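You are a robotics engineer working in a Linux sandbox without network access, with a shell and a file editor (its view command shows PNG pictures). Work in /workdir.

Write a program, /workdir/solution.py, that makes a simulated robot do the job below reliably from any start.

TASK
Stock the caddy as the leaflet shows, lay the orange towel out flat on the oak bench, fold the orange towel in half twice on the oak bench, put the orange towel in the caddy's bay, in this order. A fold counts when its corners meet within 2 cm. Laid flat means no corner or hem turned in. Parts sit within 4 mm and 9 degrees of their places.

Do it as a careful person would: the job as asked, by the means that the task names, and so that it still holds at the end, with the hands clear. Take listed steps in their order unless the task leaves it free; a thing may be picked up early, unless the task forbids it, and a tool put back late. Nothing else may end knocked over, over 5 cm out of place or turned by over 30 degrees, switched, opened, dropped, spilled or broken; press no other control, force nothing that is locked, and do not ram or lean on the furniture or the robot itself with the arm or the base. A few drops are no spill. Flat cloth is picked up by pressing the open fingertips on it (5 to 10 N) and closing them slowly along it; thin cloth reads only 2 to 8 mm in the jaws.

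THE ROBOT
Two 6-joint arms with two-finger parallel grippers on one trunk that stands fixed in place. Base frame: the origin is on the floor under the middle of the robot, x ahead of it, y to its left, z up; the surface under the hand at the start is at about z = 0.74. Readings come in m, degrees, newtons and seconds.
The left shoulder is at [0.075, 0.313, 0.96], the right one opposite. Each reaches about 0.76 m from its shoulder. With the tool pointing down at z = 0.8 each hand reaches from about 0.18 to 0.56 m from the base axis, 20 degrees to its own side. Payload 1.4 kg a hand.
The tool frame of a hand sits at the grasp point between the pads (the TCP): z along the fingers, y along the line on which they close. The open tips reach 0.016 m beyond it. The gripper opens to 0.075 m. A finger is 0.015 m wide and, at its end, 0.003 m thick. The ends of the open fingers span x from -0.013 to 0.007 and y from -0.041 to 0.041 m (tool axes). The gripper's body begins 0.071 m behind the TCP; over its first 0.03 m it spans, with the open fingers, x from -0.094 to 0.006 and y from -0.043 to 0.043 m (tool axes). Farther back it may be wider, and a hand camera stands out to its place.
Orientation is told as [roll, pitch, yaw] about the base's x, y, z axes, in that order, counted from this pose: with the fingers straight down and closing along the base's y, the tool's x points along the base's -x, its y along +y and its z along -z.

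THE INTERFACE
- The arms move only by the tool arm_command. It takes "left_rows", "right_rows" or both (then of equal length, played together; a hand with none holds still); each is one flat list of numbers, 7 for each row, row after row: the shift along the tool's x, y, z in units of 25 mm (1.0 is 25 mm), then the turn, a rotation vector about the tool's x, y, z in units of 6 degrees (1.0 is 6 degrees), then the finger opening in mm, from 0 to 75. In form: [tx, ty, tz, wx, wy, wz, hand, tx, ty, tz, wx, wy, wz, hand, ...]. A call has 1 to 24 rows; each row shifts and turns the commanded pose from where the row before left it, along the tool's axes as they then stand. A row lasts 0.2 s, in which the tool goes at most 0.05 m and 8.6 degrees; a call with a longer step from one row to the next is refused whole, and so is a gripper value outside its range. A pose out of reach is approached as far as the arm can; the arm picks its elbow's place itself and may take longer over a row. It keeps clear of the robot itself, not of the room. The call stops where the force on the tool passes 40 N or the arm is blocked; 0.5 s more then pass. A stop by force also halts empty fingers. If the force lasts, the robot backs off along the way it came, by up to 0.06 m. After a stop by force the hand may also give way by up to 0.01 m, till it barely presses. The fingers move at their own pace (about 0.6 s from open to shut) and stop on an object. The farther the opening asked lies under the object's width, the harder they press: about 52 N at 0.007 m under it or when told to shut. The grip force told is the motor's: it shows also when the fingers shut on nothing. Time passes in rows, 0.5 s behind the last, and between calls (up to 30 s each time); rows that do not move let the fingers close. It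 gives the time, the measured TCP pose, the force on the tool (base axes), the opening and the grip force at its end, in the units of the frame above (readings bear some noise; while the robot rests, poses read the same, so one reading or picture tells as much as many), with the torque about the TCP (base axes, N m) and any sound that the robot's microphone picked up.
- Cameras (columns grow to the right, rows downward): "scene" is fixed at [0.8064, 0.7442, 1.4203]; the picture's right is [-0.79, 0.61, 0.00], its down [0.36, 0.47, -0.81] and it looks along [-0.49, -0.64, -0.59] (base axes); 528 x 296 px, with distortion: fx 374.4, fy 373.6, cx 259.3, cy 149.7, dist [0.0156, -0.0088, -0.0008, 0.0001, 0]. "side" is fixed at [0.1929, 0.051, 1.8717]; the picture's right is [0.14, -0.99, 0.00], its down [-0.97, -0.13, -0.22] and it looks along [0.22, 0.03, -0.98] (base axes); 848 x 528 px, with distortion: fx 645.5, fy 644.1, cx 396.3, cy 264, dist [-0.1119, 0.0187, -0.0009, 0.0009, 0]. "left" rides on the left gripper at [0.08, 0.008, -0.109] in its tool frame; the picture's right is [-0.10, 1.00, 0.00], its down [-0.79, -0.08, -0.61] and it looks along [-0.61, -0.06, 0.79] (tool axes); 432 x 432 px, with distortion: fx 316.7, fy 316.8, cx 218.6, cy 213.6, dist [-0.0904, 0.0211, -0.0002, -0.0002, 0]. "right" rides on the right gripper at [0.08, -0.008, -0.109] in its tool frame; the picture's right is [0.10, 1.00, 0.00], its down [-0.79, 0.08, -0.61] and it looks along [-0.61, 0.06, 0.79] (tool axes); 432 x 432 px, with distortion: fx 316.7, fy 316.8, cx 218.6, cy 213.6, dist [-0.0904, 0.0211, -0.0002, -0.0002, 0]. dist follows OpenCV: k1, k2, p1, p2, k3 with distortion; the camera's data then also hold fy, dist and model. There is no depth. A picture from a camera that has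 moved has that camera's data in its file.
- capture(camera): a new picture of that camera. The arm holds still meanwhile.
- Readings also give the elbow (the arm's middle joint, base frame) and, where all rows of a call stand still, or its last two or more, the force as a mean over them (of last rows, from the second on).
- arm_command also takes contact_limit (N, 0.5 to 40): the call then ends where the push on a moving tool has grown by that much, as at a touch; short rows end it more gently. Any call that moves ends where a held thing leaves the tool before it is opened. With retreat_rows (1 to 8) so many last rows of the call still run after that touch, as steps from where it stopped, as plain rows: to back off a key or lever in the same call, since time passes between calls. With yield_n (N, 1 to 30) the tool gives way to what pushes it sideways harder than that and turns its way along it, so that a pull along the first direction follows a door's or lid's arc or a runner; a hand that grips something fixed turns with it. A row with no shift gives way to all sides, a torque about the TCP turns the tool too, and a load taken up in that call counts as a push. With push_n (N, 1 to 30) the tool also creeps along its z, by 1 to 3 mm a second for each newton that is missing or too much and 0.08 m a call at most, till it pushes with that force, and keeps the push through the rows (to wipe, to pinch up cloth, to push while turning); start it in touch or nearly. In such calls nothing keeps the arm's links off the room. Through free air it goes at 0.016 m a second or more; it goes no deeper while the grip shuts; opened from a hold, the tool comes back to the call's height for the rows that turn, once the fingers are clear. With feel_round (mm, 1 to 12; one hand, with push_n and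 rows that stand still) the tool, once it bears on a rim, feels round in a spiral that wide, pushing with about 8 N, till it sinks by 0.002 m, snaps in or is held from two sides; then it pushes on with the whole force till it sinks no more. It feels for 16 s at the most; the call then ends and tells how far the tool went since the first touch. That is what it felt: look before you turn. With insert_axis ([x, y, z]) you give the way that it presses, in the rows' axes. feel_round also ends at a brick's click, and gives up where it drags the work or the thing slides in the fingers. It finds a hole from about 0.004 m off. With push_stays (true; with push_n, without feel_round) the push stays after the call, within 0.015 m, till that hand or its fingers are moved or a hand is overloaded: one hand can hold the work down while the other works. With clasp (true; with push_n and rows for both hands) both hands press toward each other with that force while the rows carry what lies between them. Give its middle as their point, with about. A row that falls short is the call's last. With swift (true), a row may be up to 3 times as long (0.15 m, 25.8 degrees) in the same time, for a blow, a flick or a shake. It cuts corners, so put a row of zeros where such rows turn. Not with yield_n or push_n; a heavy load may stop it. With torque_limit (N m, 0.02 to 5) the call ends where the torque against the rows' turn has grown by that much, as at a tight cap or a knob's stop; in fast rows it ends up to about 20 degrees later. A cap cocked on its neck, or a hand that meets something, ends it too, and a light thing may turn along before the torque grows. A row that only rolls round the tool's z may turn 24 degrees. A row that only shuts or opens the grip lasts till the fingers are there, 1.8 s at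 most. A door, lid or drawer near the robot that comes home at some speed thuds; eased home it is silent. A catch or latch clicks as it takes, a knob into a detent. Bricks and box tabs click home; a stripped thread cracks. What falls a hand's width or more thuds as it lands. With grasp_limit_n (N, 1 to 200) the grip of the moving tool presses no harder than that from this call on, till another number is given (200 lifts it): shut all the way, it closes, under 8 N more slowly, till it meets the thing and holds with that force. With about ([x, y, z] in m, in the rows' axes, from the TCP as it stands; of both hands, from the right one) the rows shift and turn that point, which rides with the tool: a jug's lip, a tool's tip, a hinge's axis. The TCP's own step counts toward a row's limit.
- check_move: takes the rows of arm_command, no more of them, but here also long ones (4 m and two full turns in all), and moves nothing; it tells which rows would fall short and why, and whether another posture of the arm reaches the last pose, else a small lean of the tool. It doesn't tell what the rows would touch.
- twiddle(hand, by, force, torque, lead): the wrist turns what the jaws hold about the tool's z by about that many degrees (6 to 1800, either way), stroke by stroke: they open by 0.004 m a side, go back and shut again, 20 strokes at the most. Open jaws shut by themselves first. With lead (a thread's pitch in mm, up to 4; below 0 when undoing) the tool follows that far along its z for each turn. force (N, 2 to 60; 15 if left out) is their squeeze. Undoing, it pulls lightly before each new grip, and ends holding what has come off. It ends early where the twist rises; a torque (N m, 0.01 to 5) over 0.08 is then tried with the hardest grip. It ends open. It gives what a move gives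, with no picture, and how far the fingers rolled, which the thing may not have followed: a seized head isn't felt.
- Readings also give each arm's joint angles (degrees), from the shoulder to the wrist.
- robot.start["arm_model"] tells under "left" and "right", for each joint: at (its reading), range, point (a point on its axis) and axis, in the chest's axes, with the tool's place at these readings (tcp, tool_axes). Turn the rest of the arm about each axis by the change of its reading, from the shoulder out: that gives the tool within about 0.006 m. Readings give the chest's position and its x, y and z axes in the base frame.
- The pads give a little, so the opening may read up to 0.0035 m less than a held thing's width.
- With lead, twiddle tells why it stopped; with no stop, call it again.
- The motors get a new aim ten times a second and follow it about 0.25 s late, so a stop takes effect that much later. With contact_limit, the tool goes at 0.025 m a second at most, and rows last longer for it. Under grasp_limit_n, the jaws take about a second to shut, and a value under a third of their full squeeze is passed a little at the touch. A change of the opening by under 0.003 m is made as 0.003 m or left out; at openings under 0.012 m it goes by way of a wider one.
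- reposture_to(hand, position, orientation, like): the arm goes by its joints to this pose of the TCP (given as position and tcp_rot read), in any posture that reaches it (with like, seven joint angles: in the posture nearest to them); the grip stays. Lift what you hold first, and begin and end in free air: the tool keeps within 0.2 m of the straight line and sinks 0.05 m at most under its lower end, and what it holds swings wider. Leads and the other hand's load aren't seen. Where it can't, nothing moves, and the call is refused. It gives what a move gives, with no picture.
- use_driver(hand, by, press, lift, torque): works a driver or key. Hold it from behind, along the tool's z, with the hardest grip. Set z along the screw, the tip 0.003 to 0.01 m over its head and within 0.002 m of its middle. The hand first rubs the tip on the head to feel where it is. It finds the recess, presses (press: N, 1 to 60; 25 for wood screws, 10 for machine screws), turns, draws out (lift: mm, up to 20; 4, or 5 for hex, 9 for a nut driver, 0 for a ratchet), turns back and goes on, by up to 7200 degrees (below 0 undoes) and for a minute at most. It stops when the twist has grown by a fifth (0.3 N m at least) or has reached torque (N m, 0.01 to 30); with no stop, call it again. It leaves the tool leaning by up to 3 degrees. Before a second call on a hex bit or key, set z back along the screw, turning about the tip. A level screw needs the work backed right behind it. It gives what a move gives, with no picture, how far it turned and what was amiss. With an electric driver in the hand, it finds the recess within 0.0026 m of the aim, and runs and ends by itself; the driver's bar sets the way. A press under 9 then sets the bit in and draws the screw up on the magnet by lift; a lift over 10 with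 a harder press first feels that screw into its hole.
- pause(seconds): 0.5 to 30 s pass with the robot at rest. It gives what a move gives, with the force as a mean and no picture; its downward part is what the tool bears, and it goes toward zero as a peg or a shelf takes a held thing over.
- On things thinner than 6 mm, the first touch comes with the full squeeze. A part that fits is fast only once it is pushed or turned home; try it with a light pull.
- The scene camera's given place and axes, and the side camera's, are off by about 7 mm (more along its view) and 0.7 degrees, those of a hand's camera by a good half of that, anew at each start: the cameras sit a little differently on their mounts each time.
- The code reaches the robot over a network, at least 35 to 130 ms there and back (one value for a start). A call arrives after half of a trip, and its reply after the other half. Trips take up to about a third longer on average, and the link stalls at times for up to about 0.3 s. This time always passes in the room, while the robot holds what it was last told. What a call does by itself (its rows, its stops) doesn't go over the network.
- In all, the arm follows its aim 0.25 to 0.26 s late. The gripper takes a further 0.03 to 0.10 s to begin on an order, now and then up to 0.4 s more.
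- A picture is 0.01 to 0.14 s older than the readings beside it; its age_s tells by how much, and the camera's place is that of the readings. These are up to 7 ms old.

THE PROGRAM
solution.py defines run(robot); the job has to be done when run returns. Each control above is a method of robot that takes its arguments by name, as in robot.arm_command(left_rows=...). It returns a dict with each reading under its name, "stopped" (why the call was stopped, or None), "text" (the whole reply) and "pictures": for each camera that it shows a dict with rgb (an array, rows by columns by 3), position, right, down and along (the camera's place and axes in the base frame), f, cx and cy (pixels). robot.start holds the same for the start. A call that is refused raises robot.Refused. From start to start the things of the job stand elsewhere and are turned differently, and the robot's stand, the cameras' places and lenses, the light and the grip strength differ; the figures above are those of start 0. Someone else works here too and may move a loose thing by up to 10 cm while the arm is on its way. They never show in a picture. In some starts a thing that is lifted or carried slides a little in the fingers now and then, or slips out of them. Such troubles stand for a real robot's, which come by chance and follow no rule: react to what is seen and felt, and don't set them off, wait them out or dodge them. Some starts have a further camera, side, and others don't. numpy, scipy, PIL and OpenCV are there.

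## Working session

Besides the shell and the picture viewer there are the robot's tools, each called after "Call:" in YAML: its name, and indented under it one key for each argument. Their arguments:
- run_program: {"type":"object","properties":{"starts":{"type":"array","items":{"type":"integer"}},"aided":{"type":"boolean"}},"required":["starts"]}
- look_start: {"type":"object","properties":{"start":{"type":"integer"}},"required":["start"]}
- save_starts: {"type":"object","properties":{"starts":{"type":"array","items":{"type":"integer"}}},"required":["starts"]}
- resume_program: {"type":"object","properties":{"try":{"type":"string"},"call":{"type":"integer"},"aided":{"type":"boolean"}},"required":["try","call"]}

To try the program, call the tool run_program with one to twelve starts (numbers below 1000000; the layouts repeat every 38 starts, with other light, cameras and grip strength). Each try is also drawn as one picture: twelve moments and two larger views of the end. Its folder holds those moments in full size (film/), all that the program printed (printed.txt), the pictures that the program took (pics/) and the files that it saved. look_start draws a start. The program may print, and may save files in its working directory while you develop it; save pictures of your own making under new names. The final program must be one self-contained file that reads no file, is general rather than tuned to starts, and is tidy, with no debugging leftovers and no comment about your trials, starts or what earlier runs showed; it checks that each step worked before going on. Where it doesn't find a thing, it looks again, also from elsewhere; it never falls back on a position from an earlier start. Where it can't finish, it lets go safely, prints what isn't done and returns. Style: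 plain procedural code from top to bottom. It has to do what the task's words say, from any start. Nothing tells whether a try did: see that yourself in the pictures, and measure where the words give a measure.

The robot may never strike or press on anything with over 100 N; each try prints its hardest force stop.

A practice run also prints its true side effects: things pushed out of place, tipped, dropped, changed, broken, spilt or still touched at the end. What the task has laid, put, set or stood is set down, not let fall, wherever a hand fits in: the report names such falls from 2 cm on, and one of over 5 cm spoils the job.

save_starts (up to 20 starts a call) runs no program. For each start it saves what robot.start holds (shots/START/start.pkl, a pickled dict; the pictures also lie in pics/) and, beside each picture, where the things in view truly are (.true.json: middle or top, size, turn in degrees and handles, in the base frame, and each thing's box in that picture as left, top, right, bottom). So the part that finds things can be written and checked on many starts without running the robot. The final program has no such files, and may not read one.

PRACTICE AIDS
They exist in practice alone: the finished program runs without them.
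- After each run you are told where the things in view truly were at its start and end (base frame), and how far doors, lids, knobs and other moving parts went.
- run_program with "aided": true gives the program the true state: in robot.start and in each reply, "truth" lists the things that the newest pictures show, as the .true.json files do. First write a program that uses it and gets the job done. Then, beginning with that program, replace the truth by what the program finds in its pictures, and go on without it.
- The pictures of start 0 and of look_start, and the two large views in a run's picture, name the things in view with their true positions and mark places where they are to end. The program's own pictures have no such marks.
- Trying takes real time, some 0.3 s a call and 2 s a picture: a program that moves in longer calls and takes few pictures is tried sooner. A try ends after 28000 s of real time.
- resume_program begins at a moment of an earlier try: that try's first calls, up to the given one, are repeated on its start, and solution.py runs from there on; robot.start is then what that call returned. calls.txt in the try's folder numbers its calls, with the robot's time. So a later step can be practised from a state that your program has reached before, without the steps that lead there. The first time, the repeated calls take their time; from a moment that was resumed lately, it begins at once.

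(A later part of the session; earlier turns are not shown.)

Call:
run_program:
  starts: [266,269,271,273,274,275,278,282,288,292,296,303]
  aided: true

```text
start 266: the program ran to its end; ended at 1756 s after 1148 calls; force stops 1, the hardest at 40 N; side effects: none; picture: runs/043_start266/film.png
truly, at the start (base frame, m): grey cleaning caddy middle [0.407, -0.29, 0.754], turned -10.0 degrees; blue screen spray middle [0.515, 0.417, 0.808], turned -93.0 degrees; red air blower middle [0.44, 0.419, 0.808], turned -93.0 degrees; white swab tube middle [0.446, 0.347, 0.787], turned -93.0 degrees; yellow key brush middle [0.605, 0.29, 0.794], turned 172.0 degrees; green gel tub middle [0.345, 0.425, 0.772], turned -93.0 degrees; purple lube bottle middle [0.318, 0.354, 0.786], turned -93.0 degrees; pink keycap puller middle [0.381, 0.351, 0.798], turned -93.0 degrees; orange towel middle [0.464, 0.112, 0.758], its own corners [[0.428, 0.151, 0.743], [0.353, 0.051, 0.75], [0.599, 0.05, 0.743], [0.55, 0.24, 0.744]], 38% lying open; oak bench top [0.607, 0.03, 0.74], turned -90.0 degrees; caddy's bay top [0.396, -0.347, 0.746], turned -10.0 degrees; beige supplies tray middle [0.418, 0.387, 0.746], turned -93.0 degrees
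truly, at the end (base frame, m): grey cleaning caddy middle [0.407, -0.29, 0.754], turned -10.0 degrees; blue screen spray middle [0.344, -0.144, 0.81], turned 134.0 degrees; red air blower middle [0.407, -0.155, 0.81], turned -144.0 degrees; white swab tube middle [0.469, -0.167, 0.789], turned 147.0 degrees; yellow key brush middle [0.523, -0.176, 0.8], turned 88.0 degrees; green gel tub middle [0.359, -0.203, 0.774], turned 54.0 degrees; purple lube bottle middle [0.432, -0.217, 0.788], turned -150.0 degrees; pink keycap puller middle [0.489, -0.228, 0.8], turned 170.0 degrees; orange towel middle [0.397, -0.377, 0.758], its own corners [[0.457, -0.458, 0.766], [0.47, -0.461, 0.761], [0.461, -0.455, 0.749], [0.435, -0.464, 0.772]], 27% lying open; caddy's bay top [0.396, -0.347, 0.746], turned -10.0 degrees; beige supplies tray middle [0.418, 0.387, 0.746], turned -93.0 degrees; light tiles lead middle [0.442, -0.637, 1.012]; light tiles plug middle [0.5, -0.623, 1.0], turned -180.0 degrees
stopped: TimeoutError('cap')
not done: lay the towel flat, fold the towel twice, put the towel in the bay

start 269: the program ran to its end; ended at 1749 s after 1109 calls; force stops 1, the hardest at 40 N; side effects: none; picture: runs/043_start269/film.png
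truly, at the start (base frame, m): grey cleaning caddy middle [0.332, -0.326, 0.754], turned -171.0 degrees; blue screen spray middle [0.415, 0.324, 0.808], turned -86.0 degrees; red air blower middle [0.34, 0.317, 0.808], turned -86.0 degrees; white swab tube middle [0.355, 0.246, 0.787], turned -86.0 degrees; yellow key brush middle [0.51, 0.3, 0.794], turned 16.0 degrees; green gel tub middle [0.245, 0.309, 0.772], turned -86.0 degrees; purple lube bottle middle [0.228, 0.236, 0.786], turned -86.0 degrees; pink keycap puller middle [0.29, 0.241, 0.798], turned -86.0 degrees; orange towel middle [0.414, 0.062, 0.758], its own corners [[0.378, 0.101, 0.743], [0.303, 0.001, 0.75], [0.549, 0.0, 0.743], [0.5, 0.19, 0.744]], 38% lying open; oak bench top [0.557, -0.02, 0.74], turned -90.0 degrees; caddy's bay top [0.323, -0.268, 0.746], turned -171.0 degrees; beige supplies tray middle [0.323, 0.281, 0.746], turned -86.0 degrees; caddy leaflet middle [0.704, -0.046, 0.873], turned -83.0 degrees
truly, at the end (base frame, m): grey cleaning caddy middle [0.332, -0.326, 0.754], turned -171.0 degrees; blue screen spray middle [0.442, -0.442, 0.81], turned 145.0 degrees; red air blower middle [0.38, -0.453, 0.81], turned 139.0 degrees; white swab tube middle [0.319, -0.463, 0.789], turned 143.0 degrees; yellow key brush middle [0.263, -0.473, 0.8], turned -128.0 degrees; green gel tub middle [0.409, -0.391, 0.774], turned 43.0 degrees; purple lube bottle middle [0.336, -0.402, 0.788], turned -115.0 degrees; pink keycap puller middle [0.279, -0.411, 0.8], turned -129.0 degrees; orange towel middle [0.312, -0.285, 0.758], its own corners [[0.225, -0.228, 0.754], [0.236, -0.235, 0.749], [0.237, -0.215, 0.767], [0.231, -0.218, 0.752]], 28% lying open; oak bench top [0.557, -0.02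, 0.74], turned -90.0 degrees; caddy's bay top [0.323, -0.268, 0.746], turned -171.0 degrees; beige supplies tray middle [0.322, 0.281, 0.746], turned -84.0 degrees; light tiles lead middle [0.392, -0.687, 1.012]; light tiles plug middle [0.45, -0.673, 1.0], turned -180.0 degrees
done

start 271: the program ran to its end; ended at 1784 s after 1119 calls; force stops 1, the hardest at 40 N; side effects: none; picture: runs/043_start271/film.png
truly, at the start (base frame, m): grey cleaning caddy middle [0.473, -0.293, 0.754], turned 22.0 degrees; blue screen spray middle [0.518, 0.356, 0.808], turned -89.0 degrees; red air blower middle [0.443, 0.353, 0.808], turned -89.0 degrees; white swab tube middle [0.454, 0.281, 0.787], turned -89.0 degrees; yellow key brush middle [0.59, 0.271, 0.794], turned -43.0 degrees; green gel tub middle [0.348, 0.351, 0.772], turned -89.0 degrees; purple lube bottle middle [0.326, 0.279, 0.786], turned -89.0 degrees; pink keycap puller middle [0.389, 0.28, 0.798], turned -89.0 degrees; orange towel middle [0.514, 0.112, 0.758], its own corners [[0.478, 0.151, 0.743], [0.403, 0.051, 0.75], [0.649, 0.05, 0.743], [0.6, 0.24, 0.744]], 38% lying open; oak bench top [0.658, 0.03, 0.74], turned -90.0 degrees; caddy's bay top [0.495, -0.347, 0.746], turned 22.0 degrees; beige supplies tray middle [0.424, 0.318, 0.746], turned -89.0 degrees
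truly, at the end (base frame, m): grey cleaning caddy middle [0.473, -0.293, 0.754], turned 22.0 degrees; blue screen spray middle [0.342, -0.203, 0.81], turned -175.0 degrees; red air blower middle [0.401, -0.179, 0.81], turned -142.0 degrees; white swab tube middle [0.458, -0.157, 0.789], turned -162.0 degrees; yellow key brush middle [0.509, -0.136, 0.8], turned -176.0 degrees; green gel tub middle [0.386, -0.247, 0.774], turned 114.0 degrees; purple lube bottle middle [0.454, -0.22, 0.788], turned 100.0 degrees; pink keycap puller middle [0.507, -0.199, 0.8], turned 133.0 degrees; orange towel middle [0.472, -0.387, 0.763], its own corners [[0.43, -0.478, 0.76], [0.426, -0.481, 0.754], [0.45, -0.473, 0.749], [0.401, -0.459, 0.773]], 26% lying open; oak bench top [0.658, 0.03, 0.74], turned -90.0 degrees; caddy's bay top [0.495, -0.347, 0.746], turned 22.0 degrees; beige supplies tray middle [0.429, 0.319, 0.746], turned -88.0 degrees; light tiles lead middle [0.492, -0.637, 1.012]; light tiles plug middle [0.55, -0.623, 1.0], turned -180.0 degrees
stopped: TimeoutError('cap')
not done: lay the towel flat, fold the towel twice, put the towel in the bay

start 273: the program ran to its end; ended at 1677 s after 1127 calls; force stops 0; side effects: none; picture: runs/043_start273/film.png
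truly, at the start (base frame, m): grey cleaning caddy middle [0.446, -0.377, 0.754], turned 63.0 degrees; blue screen spray middle [0.479, 0.391, 0.808], turned -87.0 degrees; red air blower middle [0.404, 0.384, 0.808], turned -87.0 degrees; white swab tube middle [0.418, 0.313, 0.787], turned -87.0 degrees; yellow key brush middle [0.624, 0.342, 0.794], turned -171.0 degrees; green gel tub middle [0.31, 0.379, 0.772], turned -87.0 degrees; purple lube bottle middle [0.291, 0.306, 0.786], turned -87.0 degrees; pink keycap puller middle [0.354, 0.309, 0.798], turned -87.0 degrees; orange towel middle [0.422, 0.105, 0.758], its own corners [[0.39, 0.152, 0.743], [0.33, 0.024, 0.748], [0.541, 0.048, 0.743], [0.48, 0.243, 0.743]], 40% lying open; oak bench top [0.607, 0.03, 0.74], turned -90.0 degrees; caddy's bay top [0.498, -0.404, 0.746], turned 63.0 degrees; beige supplies tray middle [0.386, 0.349, 0.746], turned -87.0 degrees
truly, at the end (base frame, m): grey cleaning caddy middle [0.446, -0.377, 0.754], turned 63.0 degrees; blue screen spray middle [0.289, -0.396, 0.81], turned 78.0 degrees; red air blower middle [0.317, -0.339, 0.81], turned 126.0 degrees; white swab tube middle [0.346, -0.285, 0.789], turned 113.0 degrees; yellow key brush middle [0.372, -0.235, 0.8], turned 105.0 degrees; green gel tub middle [0.35, -0.399, 0.774], turned 136.0 degrees; purple lube bottle middle [0.384, -0.335, 0.788], turned 135.0 degrees; pink keycap puller middle [0.411, -0.281, 0.8], turned 175.0 degrees; orange towel middle [0.491, -0.415, 0.757], its own corners [[0.398, -0.441, 0.771], [0.397, -0.441, 0.749], [0.394, -0.45, 0.753], [0.391, -0.455, 0.761]], 27% lying open; oak bench top [0.607, 0.03, 0.74], turned -90.0 degrees; caddy's bay top [0.498, -0.404, 0.746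], turned 63.0 degrees; beige supplies tray middle [0.386, 0.349, 0.746], turned -87.0 degrees; light tiles lead middle [0.442, -0.637, 1.012]; light tiles plug middle [0.5, -0.623, 1.0], turned -180.0 degrees
done

start 274: the program ran to its end; ended at 1719 s after 1172 calls; force stops 0; side effects: none; picture: runs/043_start274/film.png
truly, at the start (base frame, m): grey cleaning caddy middle [0.414, -0.446, 0.754], turned -95.0 degrees; blue screen spray middle [0.488, 0.322, 0.808], turned -93.0 degrees; red air blower middle [0.413, 0.324, 0.808], turned -93.0 degrees; white swab tube middle [0.419, 0.252, 0.787], turned -93.0 degrees; yellow key brush middle [0.492, 0.251, 0.798], turned -108.0 degrees; green gel tub middle [0.318, 0.329, 0.772], turned -93.0 degrees; purple lube bottle middle [0.291, 0.258, 0.786], turned -93.0 degrees; pink keycap puller middle [0.354, 0.255, 0.798], turned -93.0 degrees; orange towel middle [0.341, 0.014, 0.757], its own corners [[0.293, 0.04, 0.743], [0.279, -0.092, 0.753], [0.469, -0.011, 0.743], [0.359, 0.17, 0.744]], 41% lying open; oak bench top [0.557, -0.07, 0.74], turned -90.0 degrees; caddy's bay top [0.356, -0.441, 0.746], turned -95.0 degrees; beige supplies tray middle [0.391, 0.291, 0.746], turned -93.0 degrees; caddy leaflet middle [0.741, -0.097, 0.873], turned -102.0 degrees
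truly, at the end (base frame, m): grey cleaning caddy middle [0.414, -0.446, 0.754], turned -95.0 degrees; blue screen spray middle [0.554, -0.371, 0.81], turned -128.0 degrees; red air blower middle [0.549, -0.433, 0.81], turned -153.0 degrees; white swab tube middle [0.543, -0.496, 0.789], turned 126.0 degrees; yellow key brush middle [0.538, -0.551, 0.8], turned -166.0 degrees; green gel tub middle [0.497, -0.389, 0.774], turned -152.0 degrees; purple lube bottle middle [0.49, -0.464, 0.788], turned -112.0 degrees; pink keycap puller middle [0.485, -0.521, 0.8], turned 167.0 degrees; orange towel middle [0.42, 0.042, 0.743], its own corners [[0.267, 0.203, 0.743], [0.266, -0.113, 0.748], [0.576, -0.119, 0.743], [0.579, 0.195, 0.746]], 100% lying open; oak bench top [0.557, -0.07, 0.74], turned -90.0 degrees; caddy's bay top [0.356, -0.441, 0.746], turned -95.0 degrees; beige supplies tray middle [0.387, 0.293, 0.746], turned -93.0 degrees; light tiles lead middle [0.392, -0.737, 1.012]; light tiles plug middle [0.45, -0.723, 1.0], turned -180.0 degrees
stopped: TimeoutError('cap')
not done: lay the towel flat, fold the towel twice, put the towel in the bay

start 275: the program ran to its end; ended at 202 s after 132 calls; force stops 0; side effects: care brush on the floor; picture: runs/043_start275/film.png
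truly, at the start (base frame, m): grey cleaning caddy middle [0.554, -0.425, 0.754], turned -1.0 degrees; blue screen spray middle [0.599, 0.278, 0.808], turned -89.0 degrees; red air blower middle [0.524, 0.275, 0.808], turned -89.0 degrees; white swab tube middle [0.535, 0.203, 0.787], turned -89.0 degrees; yellow key brush middle [0.699, 0.154, 0.794], turned 41.0 degrees; green gel tub middle [0.429, 0.272, 0.772], turned -89.0 degrees; purple lube bottle middle [0.407, 0.2, 0.786], turned -89.0 degrees; pink keycap puller middle [0.47, 0.201, 0.798], turned -89.0 degrees; orange towel middle [0.514, -0.069, 0.757], its own corners [[0.481, -0.027, 0.743], [0.419, -0.149, 0.748], [0.634, -0.136, 0.743], [0.588, 0.075, 0.744]], 41% lying open; oak bench top [0.707, -0.12, 0.74], turned -90.0 degrees; caddy's bay top [0.553, -0.483, 0.746], turned -1.0 degrees; beige supplies tray middle [0.505, 0.24, 0.746], turned -89.0 degrees
truly, at the end (base frame, m): grey cleaning caddy middle [0.554, -0.425, 0.754], turned -1.0 degrees; blue screen spray middle [0.599, 0.278, 0.808], turned -89.0 degrees; red air blower middle [0.524, 0.275, 0.808], turned -89.0 degrees; white swab tube middle [0.535, 0.203, 0.787], turned -89.0 degrees; yellow key brush middle [0.563, -0.167, 0.014], turned -111.0 degrees; green gel tub middle [0.429, 0.272, 0.772], turned -89.0 degrees; purple lube bottle middle [0.407, 0.2, 0.786], turned -89.0 degrees; pink keycap puller middle [0.47, 0.201, 0.798], turned -89.0 degrees; orange towel middle [0.514, -0.069, 0.757], its own corners [[0.481, -0.027, 0.743], [0.419, -0.149, 0.748], [0.634, -0.136, 0.743], [0.588, 0.075, 0.744]], 41% lying open; oak bench top [0.707, -0.12, 0.74], turned -90.0 degrees; caddy's bay top [0.553, -0.483, 0.746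], turned -1.0 degrees; beige supplies tray middle [0.505, 0.24, 0.746], turned -89.0 degrees
not done: stock the yellow supply, stock the white supply, stock the red supply, stock the blue supply, stock the pink supply, stock the purple supply, stock the green supply, lay the towel flat, fold the towel twice, put the towel in the bay

start 278: the program ran to its end; ended at 1720 s after 1132 calls; force stops 0; side effects: none; picture: runs/043_start278/film.png
truly, at the start (base frame, m): grey cleaning caddy middle [0.472, -0.315, 0.754], turned -90.0 degrees; blue screen spray middle [0.529, 0.396, 0.808], turned -103.0 degrees; red air blower middle [0.456, 0.411, 0.808], turned -103.0 degrees; white swab tube middle [0.449, 0.339, 0.787], turned -103.0 degrees; yellow key brush middle [0.64, 0.346, 0.794], turned 19.0 degrees; green gel tub middle [0.363, 0.432, 0.772], turned -103.0 degrees; purple lube bottle middle [0.325, 0.367, 0.786], turned -103.0 degrees; pink keycap puller middle [0.386, 0.353, 0.798], turned -103.0 degrees; orange towel middle [0.451, 0.13, 0.756], its own corners [[0.409, 0.166, 0.743], [0.388, 0.025, 0.747], [0.578, 0.088, 0.743], [0.524, 0.277, 0.76]], 44% lying open; oak bench top [0.658, 0.03, 0.74], turned -90.0 degrees; caddy's bay top [0.413, -0.316, 0.746], turned -90.0 degrees; beige supplies tray middle [0.429, 0.382, 0.746], turned -103.0 degrees
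truly, at the end (base frame, m): grey cleaning caddy middle [0.472, -0.315, 0.754], turned -90.0 degrees; blue screen spray middle [0.605, -0.227, 0.81], turned -163.0 degrees; red air blower middle [0.605, -0.29, 0.81], turned 95.0 degrees; white swab tube middle [0.604, -0.354, 0.789], turned 85.0 degrees; yellow key brush middle [0.605, -0.407, 0.8], turned -98.0 degrees; green gel tub middle [0.549, -0.251, 0.774], turned 107.0 degrees; purple lube bottle middle [0.549, -0.325, 0.788], turned 93.0 degrees; pink keycap puller middle [0.549, -0.384, 0.8], turned 124.0 degrees; orange towel middle [0.464, 0.036, 0.744], its own corners [[0.333, 0.213, 0.745], [0.296, -0.099, 0.743], [0.583, -0.145, 0.744], [0.6, 0.167, 0.743]], 90% lying open; oak bench top [0.658, 0.03, 0.74], turned -90.0 degrees; caddy's bay top [0.413, -0.316, 0.746], turned -90.0 degrees; beige supplies tray middle [0.429, 0.382, 0.746], turned -103.0 degrees; light tiles lead middle [0.492, -0.637, 1.012]; light tiles plug middle [0.55, -0.623, 1.0], turned -180.0 degrees
stopped: TimeoutError('cap')
not done: lay the towel flat, fold the towel twice, put the towel in the bay

start 282: the program ran to its end; ended at 1800 s after 1202 calls; force stops 0; side effects: none; picture: runs/043_start282/film.png
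truly, at the start (base frame, m): grey cleaning caddy middle [0.461, -0.405, 0.754], turned -104.0 degrees; blue screen spray middle [0.474, 0.333, 0.808], turned -98.0 degrees; red air blower middle [0.399, 0.341, 0.808], turned -98.0 degrees; white swab tube middle [0.399, 0.269, 0.787], turned -98.0 degrees; yellow key brush middle [0.565, 0.28, 0.794], turned -75.0 degrees; green gel tub middle [0.305, 0.355, 0.772], turned -98.0 degrees; purple lube bottle middle [0.272, 0.287, 0.786], turned -98.0 degrees; pink keycap puller middle [0.335, 0.278, 0.798], turned -98.0 degrees; orange towel middle [0.398, 0.02, 0.758], its own corners [[0.376, 0.066, 0.743], [0.29, -0.033, 0.751], [0.491, -0.07, 0.743], [0.505, 0.116, 0.744]], 37% lying open; oak bench top [0.607, -0.02, 0.74], turned -90.0 degrees; caddy's bay top [0.405, -0.39, 0.746], turned -104.0 degrees; beige supplies tray middle [0.375, 0.311, 0.746], turned -98.0 degrees; caddy leaflet middle [0.753, 0.021, 0.873], turned -87.0 degrees
truly, at the end (base frame, m): grey cleaning caddy middle [0.461, -0.405, 0.754], turned -104.0 degrees; blue screen spray middle [0.611, -0.352, 0.81], turned -169.0 degrees; red air blower middle [0.595, -0.411, 0.81], turned -168.0 degrees; white swab tube middle [0.58, -0.473, 0.789], turned 61.0 degrees; yellow key brush middle [0.567, -0.526, 0.8], turned 167.0 degrees; green gel tub middle [0.552, -0.361, 0.774], turned 100.0 degrees; purple lube bottle middle [0.534, -0.432, 0.788], turned 122.0 degrees; pink keycap puller middle [0.52, -0.489, 0.8], turned 132.0 degrees; orange towel middle [0.312, -0.06, 0.752], its own corners [[0.242, -0.135, 0.751], [0.23, -0.122, 0.748], [0.23, -0.119, 0.743], [0.243, -0.121, 0.767]], 27% lying open; oak bench top [0.607,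 -0.02, 0.74], turned -90.0 degrees; caddy's bay top [0.404, -0.391, 0.746], turned -104.0 degrees; beige supplies tray middle [0.375, 0.311, 0.746], turned -98.0 degrees; light tiles lead middle [0.442, -0.687, 1.012]; light tiles plug middle [0.5, -0.673, 1.0], turned -180.0 degrees
stopped: TimeoutError('cap')
not done: lay the towel flat, fold the towel twice, put the towel in the bay

start 288: the program ran to its end; ended at 1695 s after 1074 calls; force stops 0; side effects: none; picture: runs/043_start288/film.png
truly, at the start (base frame, m): grey cleaning caddy middle [0.439, -0.261, 0.754], turned -1.0 degrees; blue screen spray middle [0.54, 0.373, 0.808], turned -96.0 degrees; red air blower middle [0.466, 0.378, 0.808], turned -96.0 degrees; white swab tube middle [0.468, 0.306, 0.787], turned -96.0 degrees; yellow key brush middle [0.602, 0.348, 0.794], turned 121.0 degrees; green gel tub middle [0.371, 0.388, 0.772], turned -96.0 degrees; purple lube bottle middle [0.341, 0.319, 0.786], turned -96.0 degrees; pink keycap puller middle [0.403, 0.312, 0.798], turned -96.0 degrees; orange towel middle [0.514, 0.112, 0.758], its own corners [[0.478, 0.151, 0.743], [0.403, 0.051, 0.75], [0.649, 0.05, 0.743], [0.6, 0.24, 0.744]], 38% lying open; oak bench top [0.658, 0.03, 0.74], turned -90.0 degrees; caddy's bay top [0.438, -0.32, 0.746], turned -1.0 degrees; beige supplies tray middle [0.442, 0.346, 0.746], turned -96.0 degrees
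truly, at the end (base frame, m): grey cleaning caddy middle [0.439, -0.261, 0.754], turned -1.0 degrees; blue screen spray middle [0.354, -0.127, 0.81], turned 159.0 degrees; red air blower middle [0.417, -0.129, 0.81], turned -177.0 degrees; white swab tube middle [0.479, -0.129, 0.789], turned 157.0 degrees; yellow key brush middle [0.533, -0.129, 0.8], turned 84.0 degrees; green gel tub middle [0.376, -0.183, 0.774], turned 66.0 degrees; purple lube bottle middle [0.451, -0.185, 0.788], turned -136.0 degrees; pink keycap puller middle [0.509, -0.185, 0.8], turned -165.0 degrees; orange towel middle [0.433, 0.123, 0.745], its own corners [[0.291, 0.281, 0.75], [0.284, 0.01, 0.743], [0.572, -0.04, 0.743], [0.597, 0.248, 0.743]], 90% lying open; oak bench top [0.658, 0.03, 0.74], turned -90.0 degrees; caddy's bay top [0.438, -0.32, 0.746], turned -1.0 degrees; beige supplies tray middle [0.442, 0.348, 0.746], turned -96.0 degrees; light tiles lead middle [0.492, -0.637, 1.012]; light tiles plug middle [0.55, -0.623, 1.0], turned -180.0 degrees
stopped: TimeoutError('cap')
not done: lay the towel flat, fold the towel twice, put the towel in the bay

start 292: the program ran to its end; ended at 1729 s after 1110 calls; force stops 0; side effects: none; picture: runs/043_start292/film.png
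truly, at the start (base frame, m): grey cleaning caddy middle [0.465, -0.442, 0.754], turned -88.0 degrees; blue screen spray middle [0.463, 0.307, 0.808], turned -86.0 degrees; red air blower middle [0.389, 0.3, 0.808], turned -86.0 degrees; white swab tube middle [0.404, 0.229, 0.787], turned -86.0 degrees; yellow key brush middle [0.562, 0.208, 0.794], turned -89.0 degrees; green gel tub middle [0.294, 0.293, 0.772], turned -86.0 degrees; purple lube bottle middle [0.276, 0.219, 0.786], turned -86.0 degrees; pink keycap puller middle [0.339, 0.224, 0.798], turned -86.0 degrees; orange towel middle [0.421, 0.03, 0.757], its own corners [[0.386, 0.075, 0.743], [0.335, -0.058, 0.744], [0.526, -0.009, 0.743], [0.484, 0.165, 0.745]], 41% lying open; oak bench top [0.607, -0.07, 0.74], turned -90.0 degrees; caddy's bay top [0.406, -0.444, 0.746], turned -88.0 degrees; beige supplies tray middle [0.371, 0.264, 0.746], turned -86.0 degrees
truly, at the end (base frame, m): grey cleaning caddy middle [0.465, -0.442, 0.754], turned -88.0 degrees; blue screen spray middle [0.595, -0.348, 0.81], turned -145.0 degrees; red air blower middle [0.596, -0.413, 0.81], turned -163.0 degrees; white swab tube middle [0.6, -0.473, 0.789], turned 141.0 degrees; yellow key brush middle [0.601, -0.529, 0.8], turned 151.0 degrees; green gel tub middle [0.54, -0.375, 0.774], turned -71.0 degrees; purple lube bottle middle [0.542, -0.449, 0.788], turned -75.0 degrees; pink keycap puller middle [0.545, -0.507, 0.8], turned -180.0 degrees; orange towel middle [0.432, 0.07, 0.753], its own corners [[0.405, 0.105, 0.742], [0.438, 0.072, 0.743], [0.383, 0.021, 0.743], [0.385, -0.122, 0.743]], 46% lying open; oak bench top [0.607, -0.07, 0.74], turned -90.0 degrees; caddy's bay top [0.406, -0.444,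 0.746], turned -88.0 degrees; beige supplies tray middle [0.377, 0.265, 0.746], turned -85.0 degrees; light tiles lead middle [0.442, -0.737, 1.012]; light tiles plug middle [0.5, -0.723, 1.0], turned -180.0 degrees
stopped: TimeoutError('cap')
not done: lay the towel flat, fold the towel twice, put the towel in the bay

start 296: the program ran to its end; ended at 1703 s after 1093 calls; force stops 0; side effects: none; picture: runs/043_start296/film.png
truly, at the start (base frame, m): grey cleaning caddy middle [0.365, -0.455, 0.754], turned -20.0 degrees; blue screen spray middle [0.418, 0.277, 0.808], turned -90.0 degrees; red air blower middle [0.343, 0.275, 0.808], turned -90.0 degrees; white swab tube middle [0.353, 0.203, 0.787], turned -90.0 degrees; yellow key brush middle [0.594, 0.223, 0.794], turned 152.0 degrees; green gel tub middle [0.248, 0.276, 0.772], turned -90.0 degrees; purple lube bottle middle [0.225, 0.204, 0.786], turned -90.0 degrees; pink keycap puller middle [0.288, 0.204, 0.798], turned -90.0 degrees; orange towel middle [0.373, 0.031, 0.758], its own corners [[0.337, 0.072, 0.743], [0.285, -0.056, 0.747], [0.481, -0.003, 0.743], [0.416, 0.16, 0.761]], 40% lying open; oak bench top [0.557, -0.07, 0.74], turned -90.0 degrees; caddy's bay top [0.345, -0.51, 0.746], turned -20.0 degrees; beige supplies tray middle [0.323, 0.242, 0.746], turned -90.0 degrees; caddy leaflet middle [0.688, -0.026, 0.873], turned -90.0 degrees
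truly, at the end (base frame, m): grey cleaning caddy middle [0.365, -0.455, 0.754], turned -20.0 degrees; blue screen spray middle [0.327, -0.303, 0.81], turned 176.0 degrees; red air blower middle [0.387, -0.322, 0.81], turned -171.0 degrees; white swab tube middle [0.445, -0.344, 0.789], turned 154.0 degrees; yellow key brush middle [0.497, -0.362, 0.8], turned 115.0 degrees; green gel tub middle [0.331, -0.362, 0.774], turned 164.0 degrees; purple lube bottle middle [0.401, -0.388, 0.788], turned 54.0 degrees; pink keycap puller middle [0.455, -0.407, 0.8], turned -130.0 degrees; orange towel middle [0.516, 0.097, 0.757], its own corners [[0.577, -0.032, 0.743], [0.55, 0.001, 0.743], [0.423, 0.115, 0.743], [0.372, 0.136, 0.743]], 30% lying open; oak bench top [0.557, -0.07, 0.74], turned -90.0 degrees; caddy's bay top [0.345, -0.51, 0.746], turned -20.0 degrees; beige supplies tray middle [0.321, 0.243, 0.746], turned -89.0 degrees; light tiles lead middle [0.392, -0.737, 1.012]; light tiles plug middle [0.45, -0.723, 1.0], turned -180.0 degrees
stopped: TimeoutError('cap')
not done: lay the towel flat, fold the towel twice, put the towel in the bay

start 303: the program ran to its end; ended at 1745 s after 1089 calls; force stops 0; side effects: none; picture: runs/043_start303/film.png
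truly, at the start (base frame, m): grey cleaning caddy middle [0.543, -0.425, 0.754], turned 17.0 degrees; blue screen spray middle [0.581, 0.316, 0.808], turned -91.0 degrees; red air blower middle [0.506, 0.316, 0.808], turned -91.0 degrees; white swab tube middle [0.514, 0.244, 0.787], turned -91.0 degrees; yellow key brush middle [0.668, 0.168, 0.794], turned 67.0 degrees; green gel tub middle [0.411, 0.318, 0.772], turned -91.0 degrees; purple lube bottle middle [0.386, 0.246, 0.786], turned -91.0 degrees; pink keycap puller middle [0.449, 0.245, 0.798], turned -91.0 degrees; orange towel middle [0.517, 0.009, 0.757], its own corners [[0.485, 0.053, 0.743], [0.427, -0.076, 0.743], [0.635, -0.047, 0.743], [0.576, 0.146, 0.743]], 40% lying open; oak bench top [0.707, -0.07, 0.74], turned -90.0 degrees; caddy's bay top [0.56, -0.481, 0.746], turned 17.0 degrees; beige supplies tray middle [0.485, 0.282, 0.746], turned -91.0 degrees
truly, at the end (base frame, m): grey cleaning caddy middle [0.543, -0.425, 0.754], turned 17.0 degrees; blue screen spray middle [0.422, -0.323, 0.81], turned -175.0 degrees; red air blower middle [0.482, -0.305, 0.81], turned -158.0 degrees; white swab tube middle [0.541, -0.288, 0.789], turned -161.0 degrees; yellow key brush middle [0.594, -0.272, 0.8], turned -27.0 degrees; green gel tub middle [0.461, -0.37, 0.774], turned 102.0 degrees; purple lube bottle middle [0.531, -0.349, 0.788], turned 89.0 degrees; pink keycap puller middle [0.587, -0.332, 0.8], turned -134.0 degrees; orange towel middle [0.465, 0.05, 0.744], its own corners [[0.595, 0.199, 0.743], [0.637, -0.089, 0.743], [0.33, -0.117, 0.743], [0.334, 0.152, 0.743]], 96% lying open; oak bench top [0.707, -0.07, 0.74], turned -90.0 degrees; caddy's bay top [0.56, -0.481, 0.746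], turned 17.0 degrees; beige supplies tray middle [0.486, 0.283, 0.746], turned -91.0 degrees; light tiles lead middle [0.542, -0.737, 1.012]
stopped: TimeoutError('cap')
not done: lay the towel flat, fold the towel twice, put the towel in the bay
```

```bash
cd /workdir; python t56.py 043 | cut -c1-600; python t86.py 043; python t85.py 043 | cut -c1-200; python t79.py 043 | tail -30 | cut -c1-200
```

```text
266 0 @571 0.38 0.83 0.95 1.0 @858 F1(8,18) s[12,21] F2(25) p[31.9] |no| 0.27 DO 0.48 OS 0.92 0.94 0.98 0.98 @1464 F1(5,14) s[12,16] F2(12) p[15.0] Sh(12) p[17.5] END(35) p[33.6] |no|
269 3 @812 0.38 x 0.37 0.78 0.96 1.0 @1188 F1(3,19) s[17,31] |no| 0.51 OS x 0.97 1.0 @1507 F1(7,14) s[9,16] F2(18) p[19.0] END(20) p[21.1] |OK|
271 5 @594 0.38 0.75 1.0 x 0.98 0.94 1.0 @1094 F1(5,20) s[11,23] |no| 0.52 OS x 0.94 0.96 0.99 @1515 F1(4,18) s[4,19] F2(16) p[19.6] END(50) |no|
273 7 @753 0.4 0.93 0.87 0.8 x 0.79 0.93 x 0.93 1.0 @1397 F1(6,16) s[9,18] F2(18) p[15.0] x S(19) p[14.0] END(15) p[19.3] |OK|
274 8 @742 0.41 0.91 0.93 1.0 @1060 F1(12,20) s[18,23] |no| 0.53 OS 0.99 @1262 F1(11,15) s[18,14] |no| 0.52 OS th th 0.64 0.92
275 9 
278 12 @593 0.44 0.88 0.97 @793 F1(10,15) s[17,20] |no| 0.53 OS x 0.94 x 0.95 0.9 x 0.91 0.98 @1339 F1(11,15) s[17,18] |no| 0.51 OS 0.92 x 0.91
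282 16 @806 0.37 0.9 0.97 1.0 @1090 F1(10,17) s[13,19] F2(18) p[21.3] |no| 0.28 DO 0.44 OS th x x 0.99 @1519 x F1(300,309) x F1(307,307) F1(3,20) s[11,21] F2(20) p[99.0] |no|
288 22 @594 0.38 x 0.38 0.61 1.0 x 0.99 0.99 @1048 F1(3,21) s[20,24] |no| 0.51 OS 0.95 1.0 @1364 F1(4,34) |no| 0.52 OS x 0.94 x
292 26 @610 0.41 0.7 0.92 0.95 0.97 @1030 F1(2,10) s[8,11] F2(21) p[25.5] |no| 0.27 DO 0.5 OS x 1.0 @1403 F1(11,15) s[9,14] F2(14) p[17.6] END(27) p[99.0] |no| 0.27 DO
296 30 @577 0.4 0.71 0.89 1.0 @914 F1(3,31) s[17,35] |no| 0.52 OS x 0.95 1.0 @1243 F1(9,12) s[4,14] F2(21) p[26.3] |no| 0.28 DO 0.3 0.36
303 37 @667 0.4 0.89 x 0.88 1.0 @968 F1(11,15) |no| 0.52 OS x 0.86 x 0.84 0.86 x 0.84 0.93 0.94
043 266 l x248 tilt 12>5 lean 12 S 25 x [0 0 2 6] y [  4  -4 -20   4] moved [-6.  6.]
043 266 l x275 tilt 12>12 lean 11 S 12 x [ 2 -2  2 -1] y [ 4 -4 -8  2] moved [-3.  1.]
043 269 l x271 tilt 0>0 lean 12 S 18 x [-3  3 -6 -9] y [ 2 -2  0 12] moved [-4.  2.]
043 271 l x261 tilt 12>5 lean 12 S 16 x [ 2 -2 10  0] y [  3  -3 -11   2] moved [-0. -1.]
043 273 l x260 tilt 6>5 lean 11 S 18 x [-1  1  2  3] y [  3  -3 -15  -4] moved [-6.  1.]
043 282 l x230 tilt 12>-5 lean 11 S 18 x [-2  2  2  4] y [  4  -4 -13   5] moved [-5.  8.]
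043 282 l x236 tilt 6>0 lean 12 S 20 x [ 0  0 12 13] y [  2  -2 -14   0] moved [-5.  9.]
043 292 l x270 tilt 12>11 lean 11 S 21 x [ 2 -2  2 -8] y [  2  -2 -12   7] moved [1. 2.]
043 292 l x264 tilt 12>5 lean 12 S 14 x [-2  2  5 -3] y [  2  -2 -10   2] moved [-4. -1.]
043 296 l x274 tilt 0>0 lean 11 S 21 x [ 4 -4 -4  6] y [  0   0   8 -12] moved [ 0. -0.]
[[ 0.2 -0.2  2.7  0.4]
 [ 2.4 -2.4 -8.6  1.5]] [[2.4 2.4 5.5 6.6]
 [1.  1.  7.  6.2]]
043 266   yaw   0 w2 7.0 12> 35 dx [ 3  3  0 -7] dy [ -9 -12   6  15] y0 [ 5 -2 -7  4] z [ 9 21 26 32] [20.4, 13.7, 12.6, 12.3, 11.8, 11.8]
043 269   yaw   3 w2 10.3 18> 20 dx [11 -4 -4 -3] dy [ 3 -2  3 -3] y0 [ 0 -5 -3  9] z [ 9 14 12 27] [16.6, 16.1, 14.5, 14.5, 13.6, 13.3]
043 271   yaw  -1 w2 7.8 16> 50 dx [ 22   0  -6 -15] dy [-15  -7   3  19] y0 [ 5 -1 -9  4] z [ 9 14 20 33] [19.8, 15.0, 11.8, 11.6, 11.6, 11.6]
043 273 X yaw   0 w2 6.3 18> 19 dx [ 4  4 -2 -4] dy [ 2 -3  1  1] y0 [  8   2 -10   1] z [ 3  7 13 26] [9.8, 9.5]
043 273   yaw   4 w2 6.3 19> 15 dx [-3 -2  3  2] dy [-4 -2  0  5] y0 [ 10  -2 -10   2] z [ 9 13 21 31] [14.0, 12.6, 12.3, 12.3, 12.3]
043 292   yaw   1 w2 6.9 14> 27 dx [ 9  2 -4 -8] dy [  3 -13   4   7] y0 [ 4  1 -8  4] z [ 9 15 21 30] [12.4, 11.7, 11.5, 11.5, 11.5]
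043_start266 R a  8 l  0  L a 18 l -1 z [12.0, 13.0] near314 far300 w [4.2 2.5] m   x251
043_start266 R a  4 l  0  L a 13 l -3 z [23.0, 14.0] near315 far293 w [3.4 2.8] m   x272
043_start269 R a -2 l -2  L a 15 l-11 z [27.0, 3.0] near317 far316 w [2.5 4.8] m   x229
043_start269 R a  4 l  5  L a 14 l  2 z [8.0, 23.0] near314 far300 w [4.1 2.3] m  GG x247
043_start271 R a  4 l  2  L a 19 l -5 z [9.0, 13.0] near317 far308 w [4.  2.2] m   x247
043_start271 R a  4 l -1  L a 17 l  1 z [18.0, 9.0] near316 far311 w [2.5 2.7] m   x263
043_start273 R a  6 l  1  L a 16 l  0 z [8.0, 16.0] near316 far308 w [3.8 2.4] m   x260
043_start274 R a 10 l  5  L a 19 l  5 z [9.0, 15.0] near313 far314 w [3.9 2.5] m   x263
043_start274 R a  8 l 12  L a 10 l  3 z [28.0, 11.0] near312 far314 w [2.5 4.2] m   x225
043_start278 R a  9 l  4  L a 14 l  3 z [8.0, 27.0] near312 far319 w [4.  2.6] m   x272
043_start278 R a  3 l 11  L a 15 l -1 z [25.0, 23.0] near315 far314 w [3.6 4. ] m   x258
043_start282 R a  8 l  5  L a 16 l -5 z [10.0, 13.0] near315 far309 w [3.6 2.8] m   x230
043_start282 R a  2 l  1  L a 19 l  5 z [12.0, 23.0] near314 far307 w [2.8 5. ] m   x235
043_start288 R a  2 l  1  L a 19 l  8 z [6.0, 16.0] near316 far315 w [3.6 4.5] m   x241
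043_start288 R a  3 l  1  L a 32 l  9 z [8.0, 36.0] near314 far312 w [2.5 3.6] m   x267
043_start292 R a  1 l  0  L a  9 l  5 z [25.0, 9.0] near315 far315 w [2.5 3.9] m   x275
043_start292 R a -1 l 10  L a 11 l  9 z [26.0, 12.0] near316 far314 w [2.8 4.1] m   x265
043_start296 R a  1 l  2  L a 28 l 13 z [28.0, 30.0] near317 far312 w [2.9 3.8] m   x255
043_start296 R a  0 l -9  L a  6 l 10 z [19.0, 14.0] near315 far310 w [3.8 2.6] m   x251
043_start303 R a -2 l 11  L a 15 l  4 z [31.0, 9.0] near312 far312 w [3.5 2.7] m   x288
043 [ 4.1  3.1 16.8  2.7] [3.7 5.3 5.9 6.2]
```

```bash
cd /workdir; grep -v nudge runs/043_start275/log.txt | tail -n +22 | head -60 | cut -c1-260
```

```text
32 #12 move r 13  [ 0.5323 -0.3119  0.8855] [ 1.  -0.3  0.9] 74.9  head pan, tilt: [5.8, 54.9]
32 #13 travel r 0.0 0.057 [0.093 0.081]
35 #13 move r 12  [ 0.4591 -0.3134  0.8633] [-2.3  1.4 -3.2] 74.9  head pan, tilt: [5.8, 54.9]
35 #14 travel r 0.0 0.054 [0.078 0.092]
38 #14 move r 12  [ 0.5324 -0.3218  0.8857] [ 1.8 -0.3  1.2] 74.9  head pan, tilt: [5.8, 54.9]
38 #15 travel r 0.0 0.062 [0.094 0.089]
42 #15 move r 12  [ 0.5266 -0.316   0.8742] [-1.9 -0.   0.3] 74.9  head pan, tilt: [5.8, 54.9]
42 #16 travel r 0.0 0.037 [0.089 0.075]
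44 #16 move r 9  [ 0.2879 -0.3906  0.9694] [-2.1 -0.6 -0.6] 74.9  head pan, tilt: [5.8, 54.9]
44 #16 survey 9 {'caddy': 'err[ 1.3 -2.2  0. ] tilt 0', 'yellow': 'err[ 2.3 -0.4  0. ] tilt 0', 'white': 'err[ 0.3 -0.4  0. ] tilt 0', 'red': 'err[-0.2  0.1  0. ] tilt 0', 'blue': 'err[0.2 0.7 0. ] tilt 0', 'pink': 'err[-0.2  0.1  0. ] tilt 0', 'purple': 'err[
44 #16 plan left yellow 12.6 (56, 0.066, 15.3, 16.0, 0.019)
44 #16 plan right yellow 14.9 (40, 0.058, 16.0, 16.0, 0.0106)
44 #16 travel l 0.03 0.017 [0.077 0.048]
57 #16 move l 15  [0.6185 0.1479 0.8807] [-0.8 -4.5 -2.4] 53.0  head pan, tilt: [5.8, 54.9]
57 #17 pick yellow m0.96 n99 err[-0.9  1.7  1.7] tilt 0
57 #17 travel l 0.0 0.003 [0.048 0.026]
59 #17 move l 5  [0.6977 0.1574 0.8907] [-0.3  1.6  3. ] 53.0  head pan, tilt: [5.8, 54.9]
59 #18 again yellow m1.00 n42 err[-2.4 -0.5  1.8] tilt 0
61 #18 move l 7  [0.6973 0.1569 0.8037] [-0.7  1.1 -4. ] 53.0  head pan, tilt: [5.8, 54.9]
63 #18 gripped yellow 0.0271
65 #18 move l 5  [0.6938 0.1556 0.8294] [-3.4 -0.3 -4.2] 27.1  head pan, tilt: [5.8, 54.9]
65 #19 carried yellow err[-1.6 -0.7  2.2] tilt 2 tool [0. 0.] 27.1
65 #19 held left yellow (0.59, array([-0.2, -2. , -0. ])) m0.59 n40 err[-2.  -2.3  2.2] tilt 2
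65 #19 travel l 0.06 0.0 [0.008 0.03 ]
72 #19 move l 27  [ 0.3016 -0.076   0.8272] [ 0.4  3.  -4.8] 27.1  head pan, tilt: [5.8, 54.9]
72 #20 carried yellow err[-2.2 -0.8  0.4] tilt 1 tool [1. 1.] 27.1
72 #20 held left yellow (0.49, array([-0.3, -0. ,  0.1])) m0.49 n33 err[-2.1 -0.6  0.6] tilt 1
74 #20 move l 4  [ 0.3005 -0.0785  0.814 ] [-0.5  0.7  1.1] 27.1  head pan, tilt: [5.8, 54.9]
82 #20 down yellow [ -3.2   1.2 -12.8]
86 #20 move l 7  [ 0.2801 -0.0504  0.8658] [ 1.  -3.4  5.1] 45.1  head pan, tilt: [5.8, 54.9]
86 #21 stood yellow None
86 #21 travel l 0.0 0.02 [0.031 0.042]
90 #21 move l 18  [0.2699 0.3397 0.9815] [-0.1 -0.3  1.5] 45.1  head pan, tilt: [5.8, 54.9]
90 #22 travel l 0.0 0.022 [0.041 0.124]
92 #22 move l 8  [0.4325 0.3311 0.9783] [ 2.5  1.1 -1.7] 45.1  head pan, tilt: [5.8, 54.9]
92 #23 travel l 0.0 0.028 [0.122 0.107]
94 #23 move l 7  [0.4189 0.156  0.97  ] [-1.1 -4.  -0. ] 45.1  head pan, tilt: [5.8, 54.9]
94 #24 travel l 0.0 0.007 [0.108 0.085]
96 #24 move l 6  [0.2691 0.1739 0.9917] [-0.9  3.9  1.7] 45.1  head pan, tilt: [5.8, 54.9]
96 #25 travel l 0.0 0.009 [0.083 0.075]
99 #25 move l 10  [0.2873 0.3911 0.9704] [-2.7  1.1  0.4] 45.1  head pan, tilt: [5.8, 54.9]
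99 #25 travel r 0.0 0.02 [0.073 0.042]
101 #25 move r 4  [ 0.2718 -0.3404  0.9807] [ 1.8 -0.4  0.7] 74.9  head pan, tilt: [5.8, 54.9]
101 #26 travel r 0.0 0.035 [0.043 0.18 ]
103 #26 move r 7  [ 0.432  -0.3285  0.9792] [ 2.   1.5 -0.8] 74.9  head pan, tilt: [5.8, 54.9]
103 #27 travel r 0.0 0.046 [0.181 0.158]
105 #27 move r 7  [ 0.4236 -0.156   0.97  ] [3.6 4.  0. ] 74.9  head pan, tilt: [5.8, 54.9]
105 #28 travel r 0.0 0.02 [0.158 0.085]
107 #28 move r 7  [ 0.2621 -0.1743  0.9902] [-7.9 -4.3  0.2] 74.9  head pan, tilt: [5.8, 54.9]
107 #29 travel r 0.0 0.021 [0.078 0.075]
110 #29 move r 11  [ 0.2903 -0.3929  0.9688] [ 0.3 -2.9 -1.2] 74.9  head pan, tilt: [5.8, 54.9]
110 #29 travel l 0.0 0.022 [0.071 0.052]
111 #29 move l 4  [0.2516 0.4175 0.9801] [ 1.6 -2.5  0.1] 45.1  head pan, tilt: [5.8, 54.9]
111 #30 travel l 0.0 0.027 [0.053 0.169]
113 #30 move l 6  [0.4057 0.4384 0.9769] [ 5.7 -1.6 -3.1] 45.1  head pan, tilt: [5.8, 54.9]
113 #31 travel l 0.0 0.006 [0.173 0.151]
117 #31 move l 16  [0.3257 0.2489 0.9847] [-4.3 -1.1  4.7] 45.1  head pan, tilt: [5.8, 54.9]
117 #32 travel l 0.0 0.004 [0.147 0.159]
124 #32 move l 30  [0.3314 0.3001 0.9772] [ 1.4  0.1 -2.8] 45.1  head pan, tilt: [5.8, 54.9]
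124 #33 travel l 0.0 0.013 [0.16  0.075]
```

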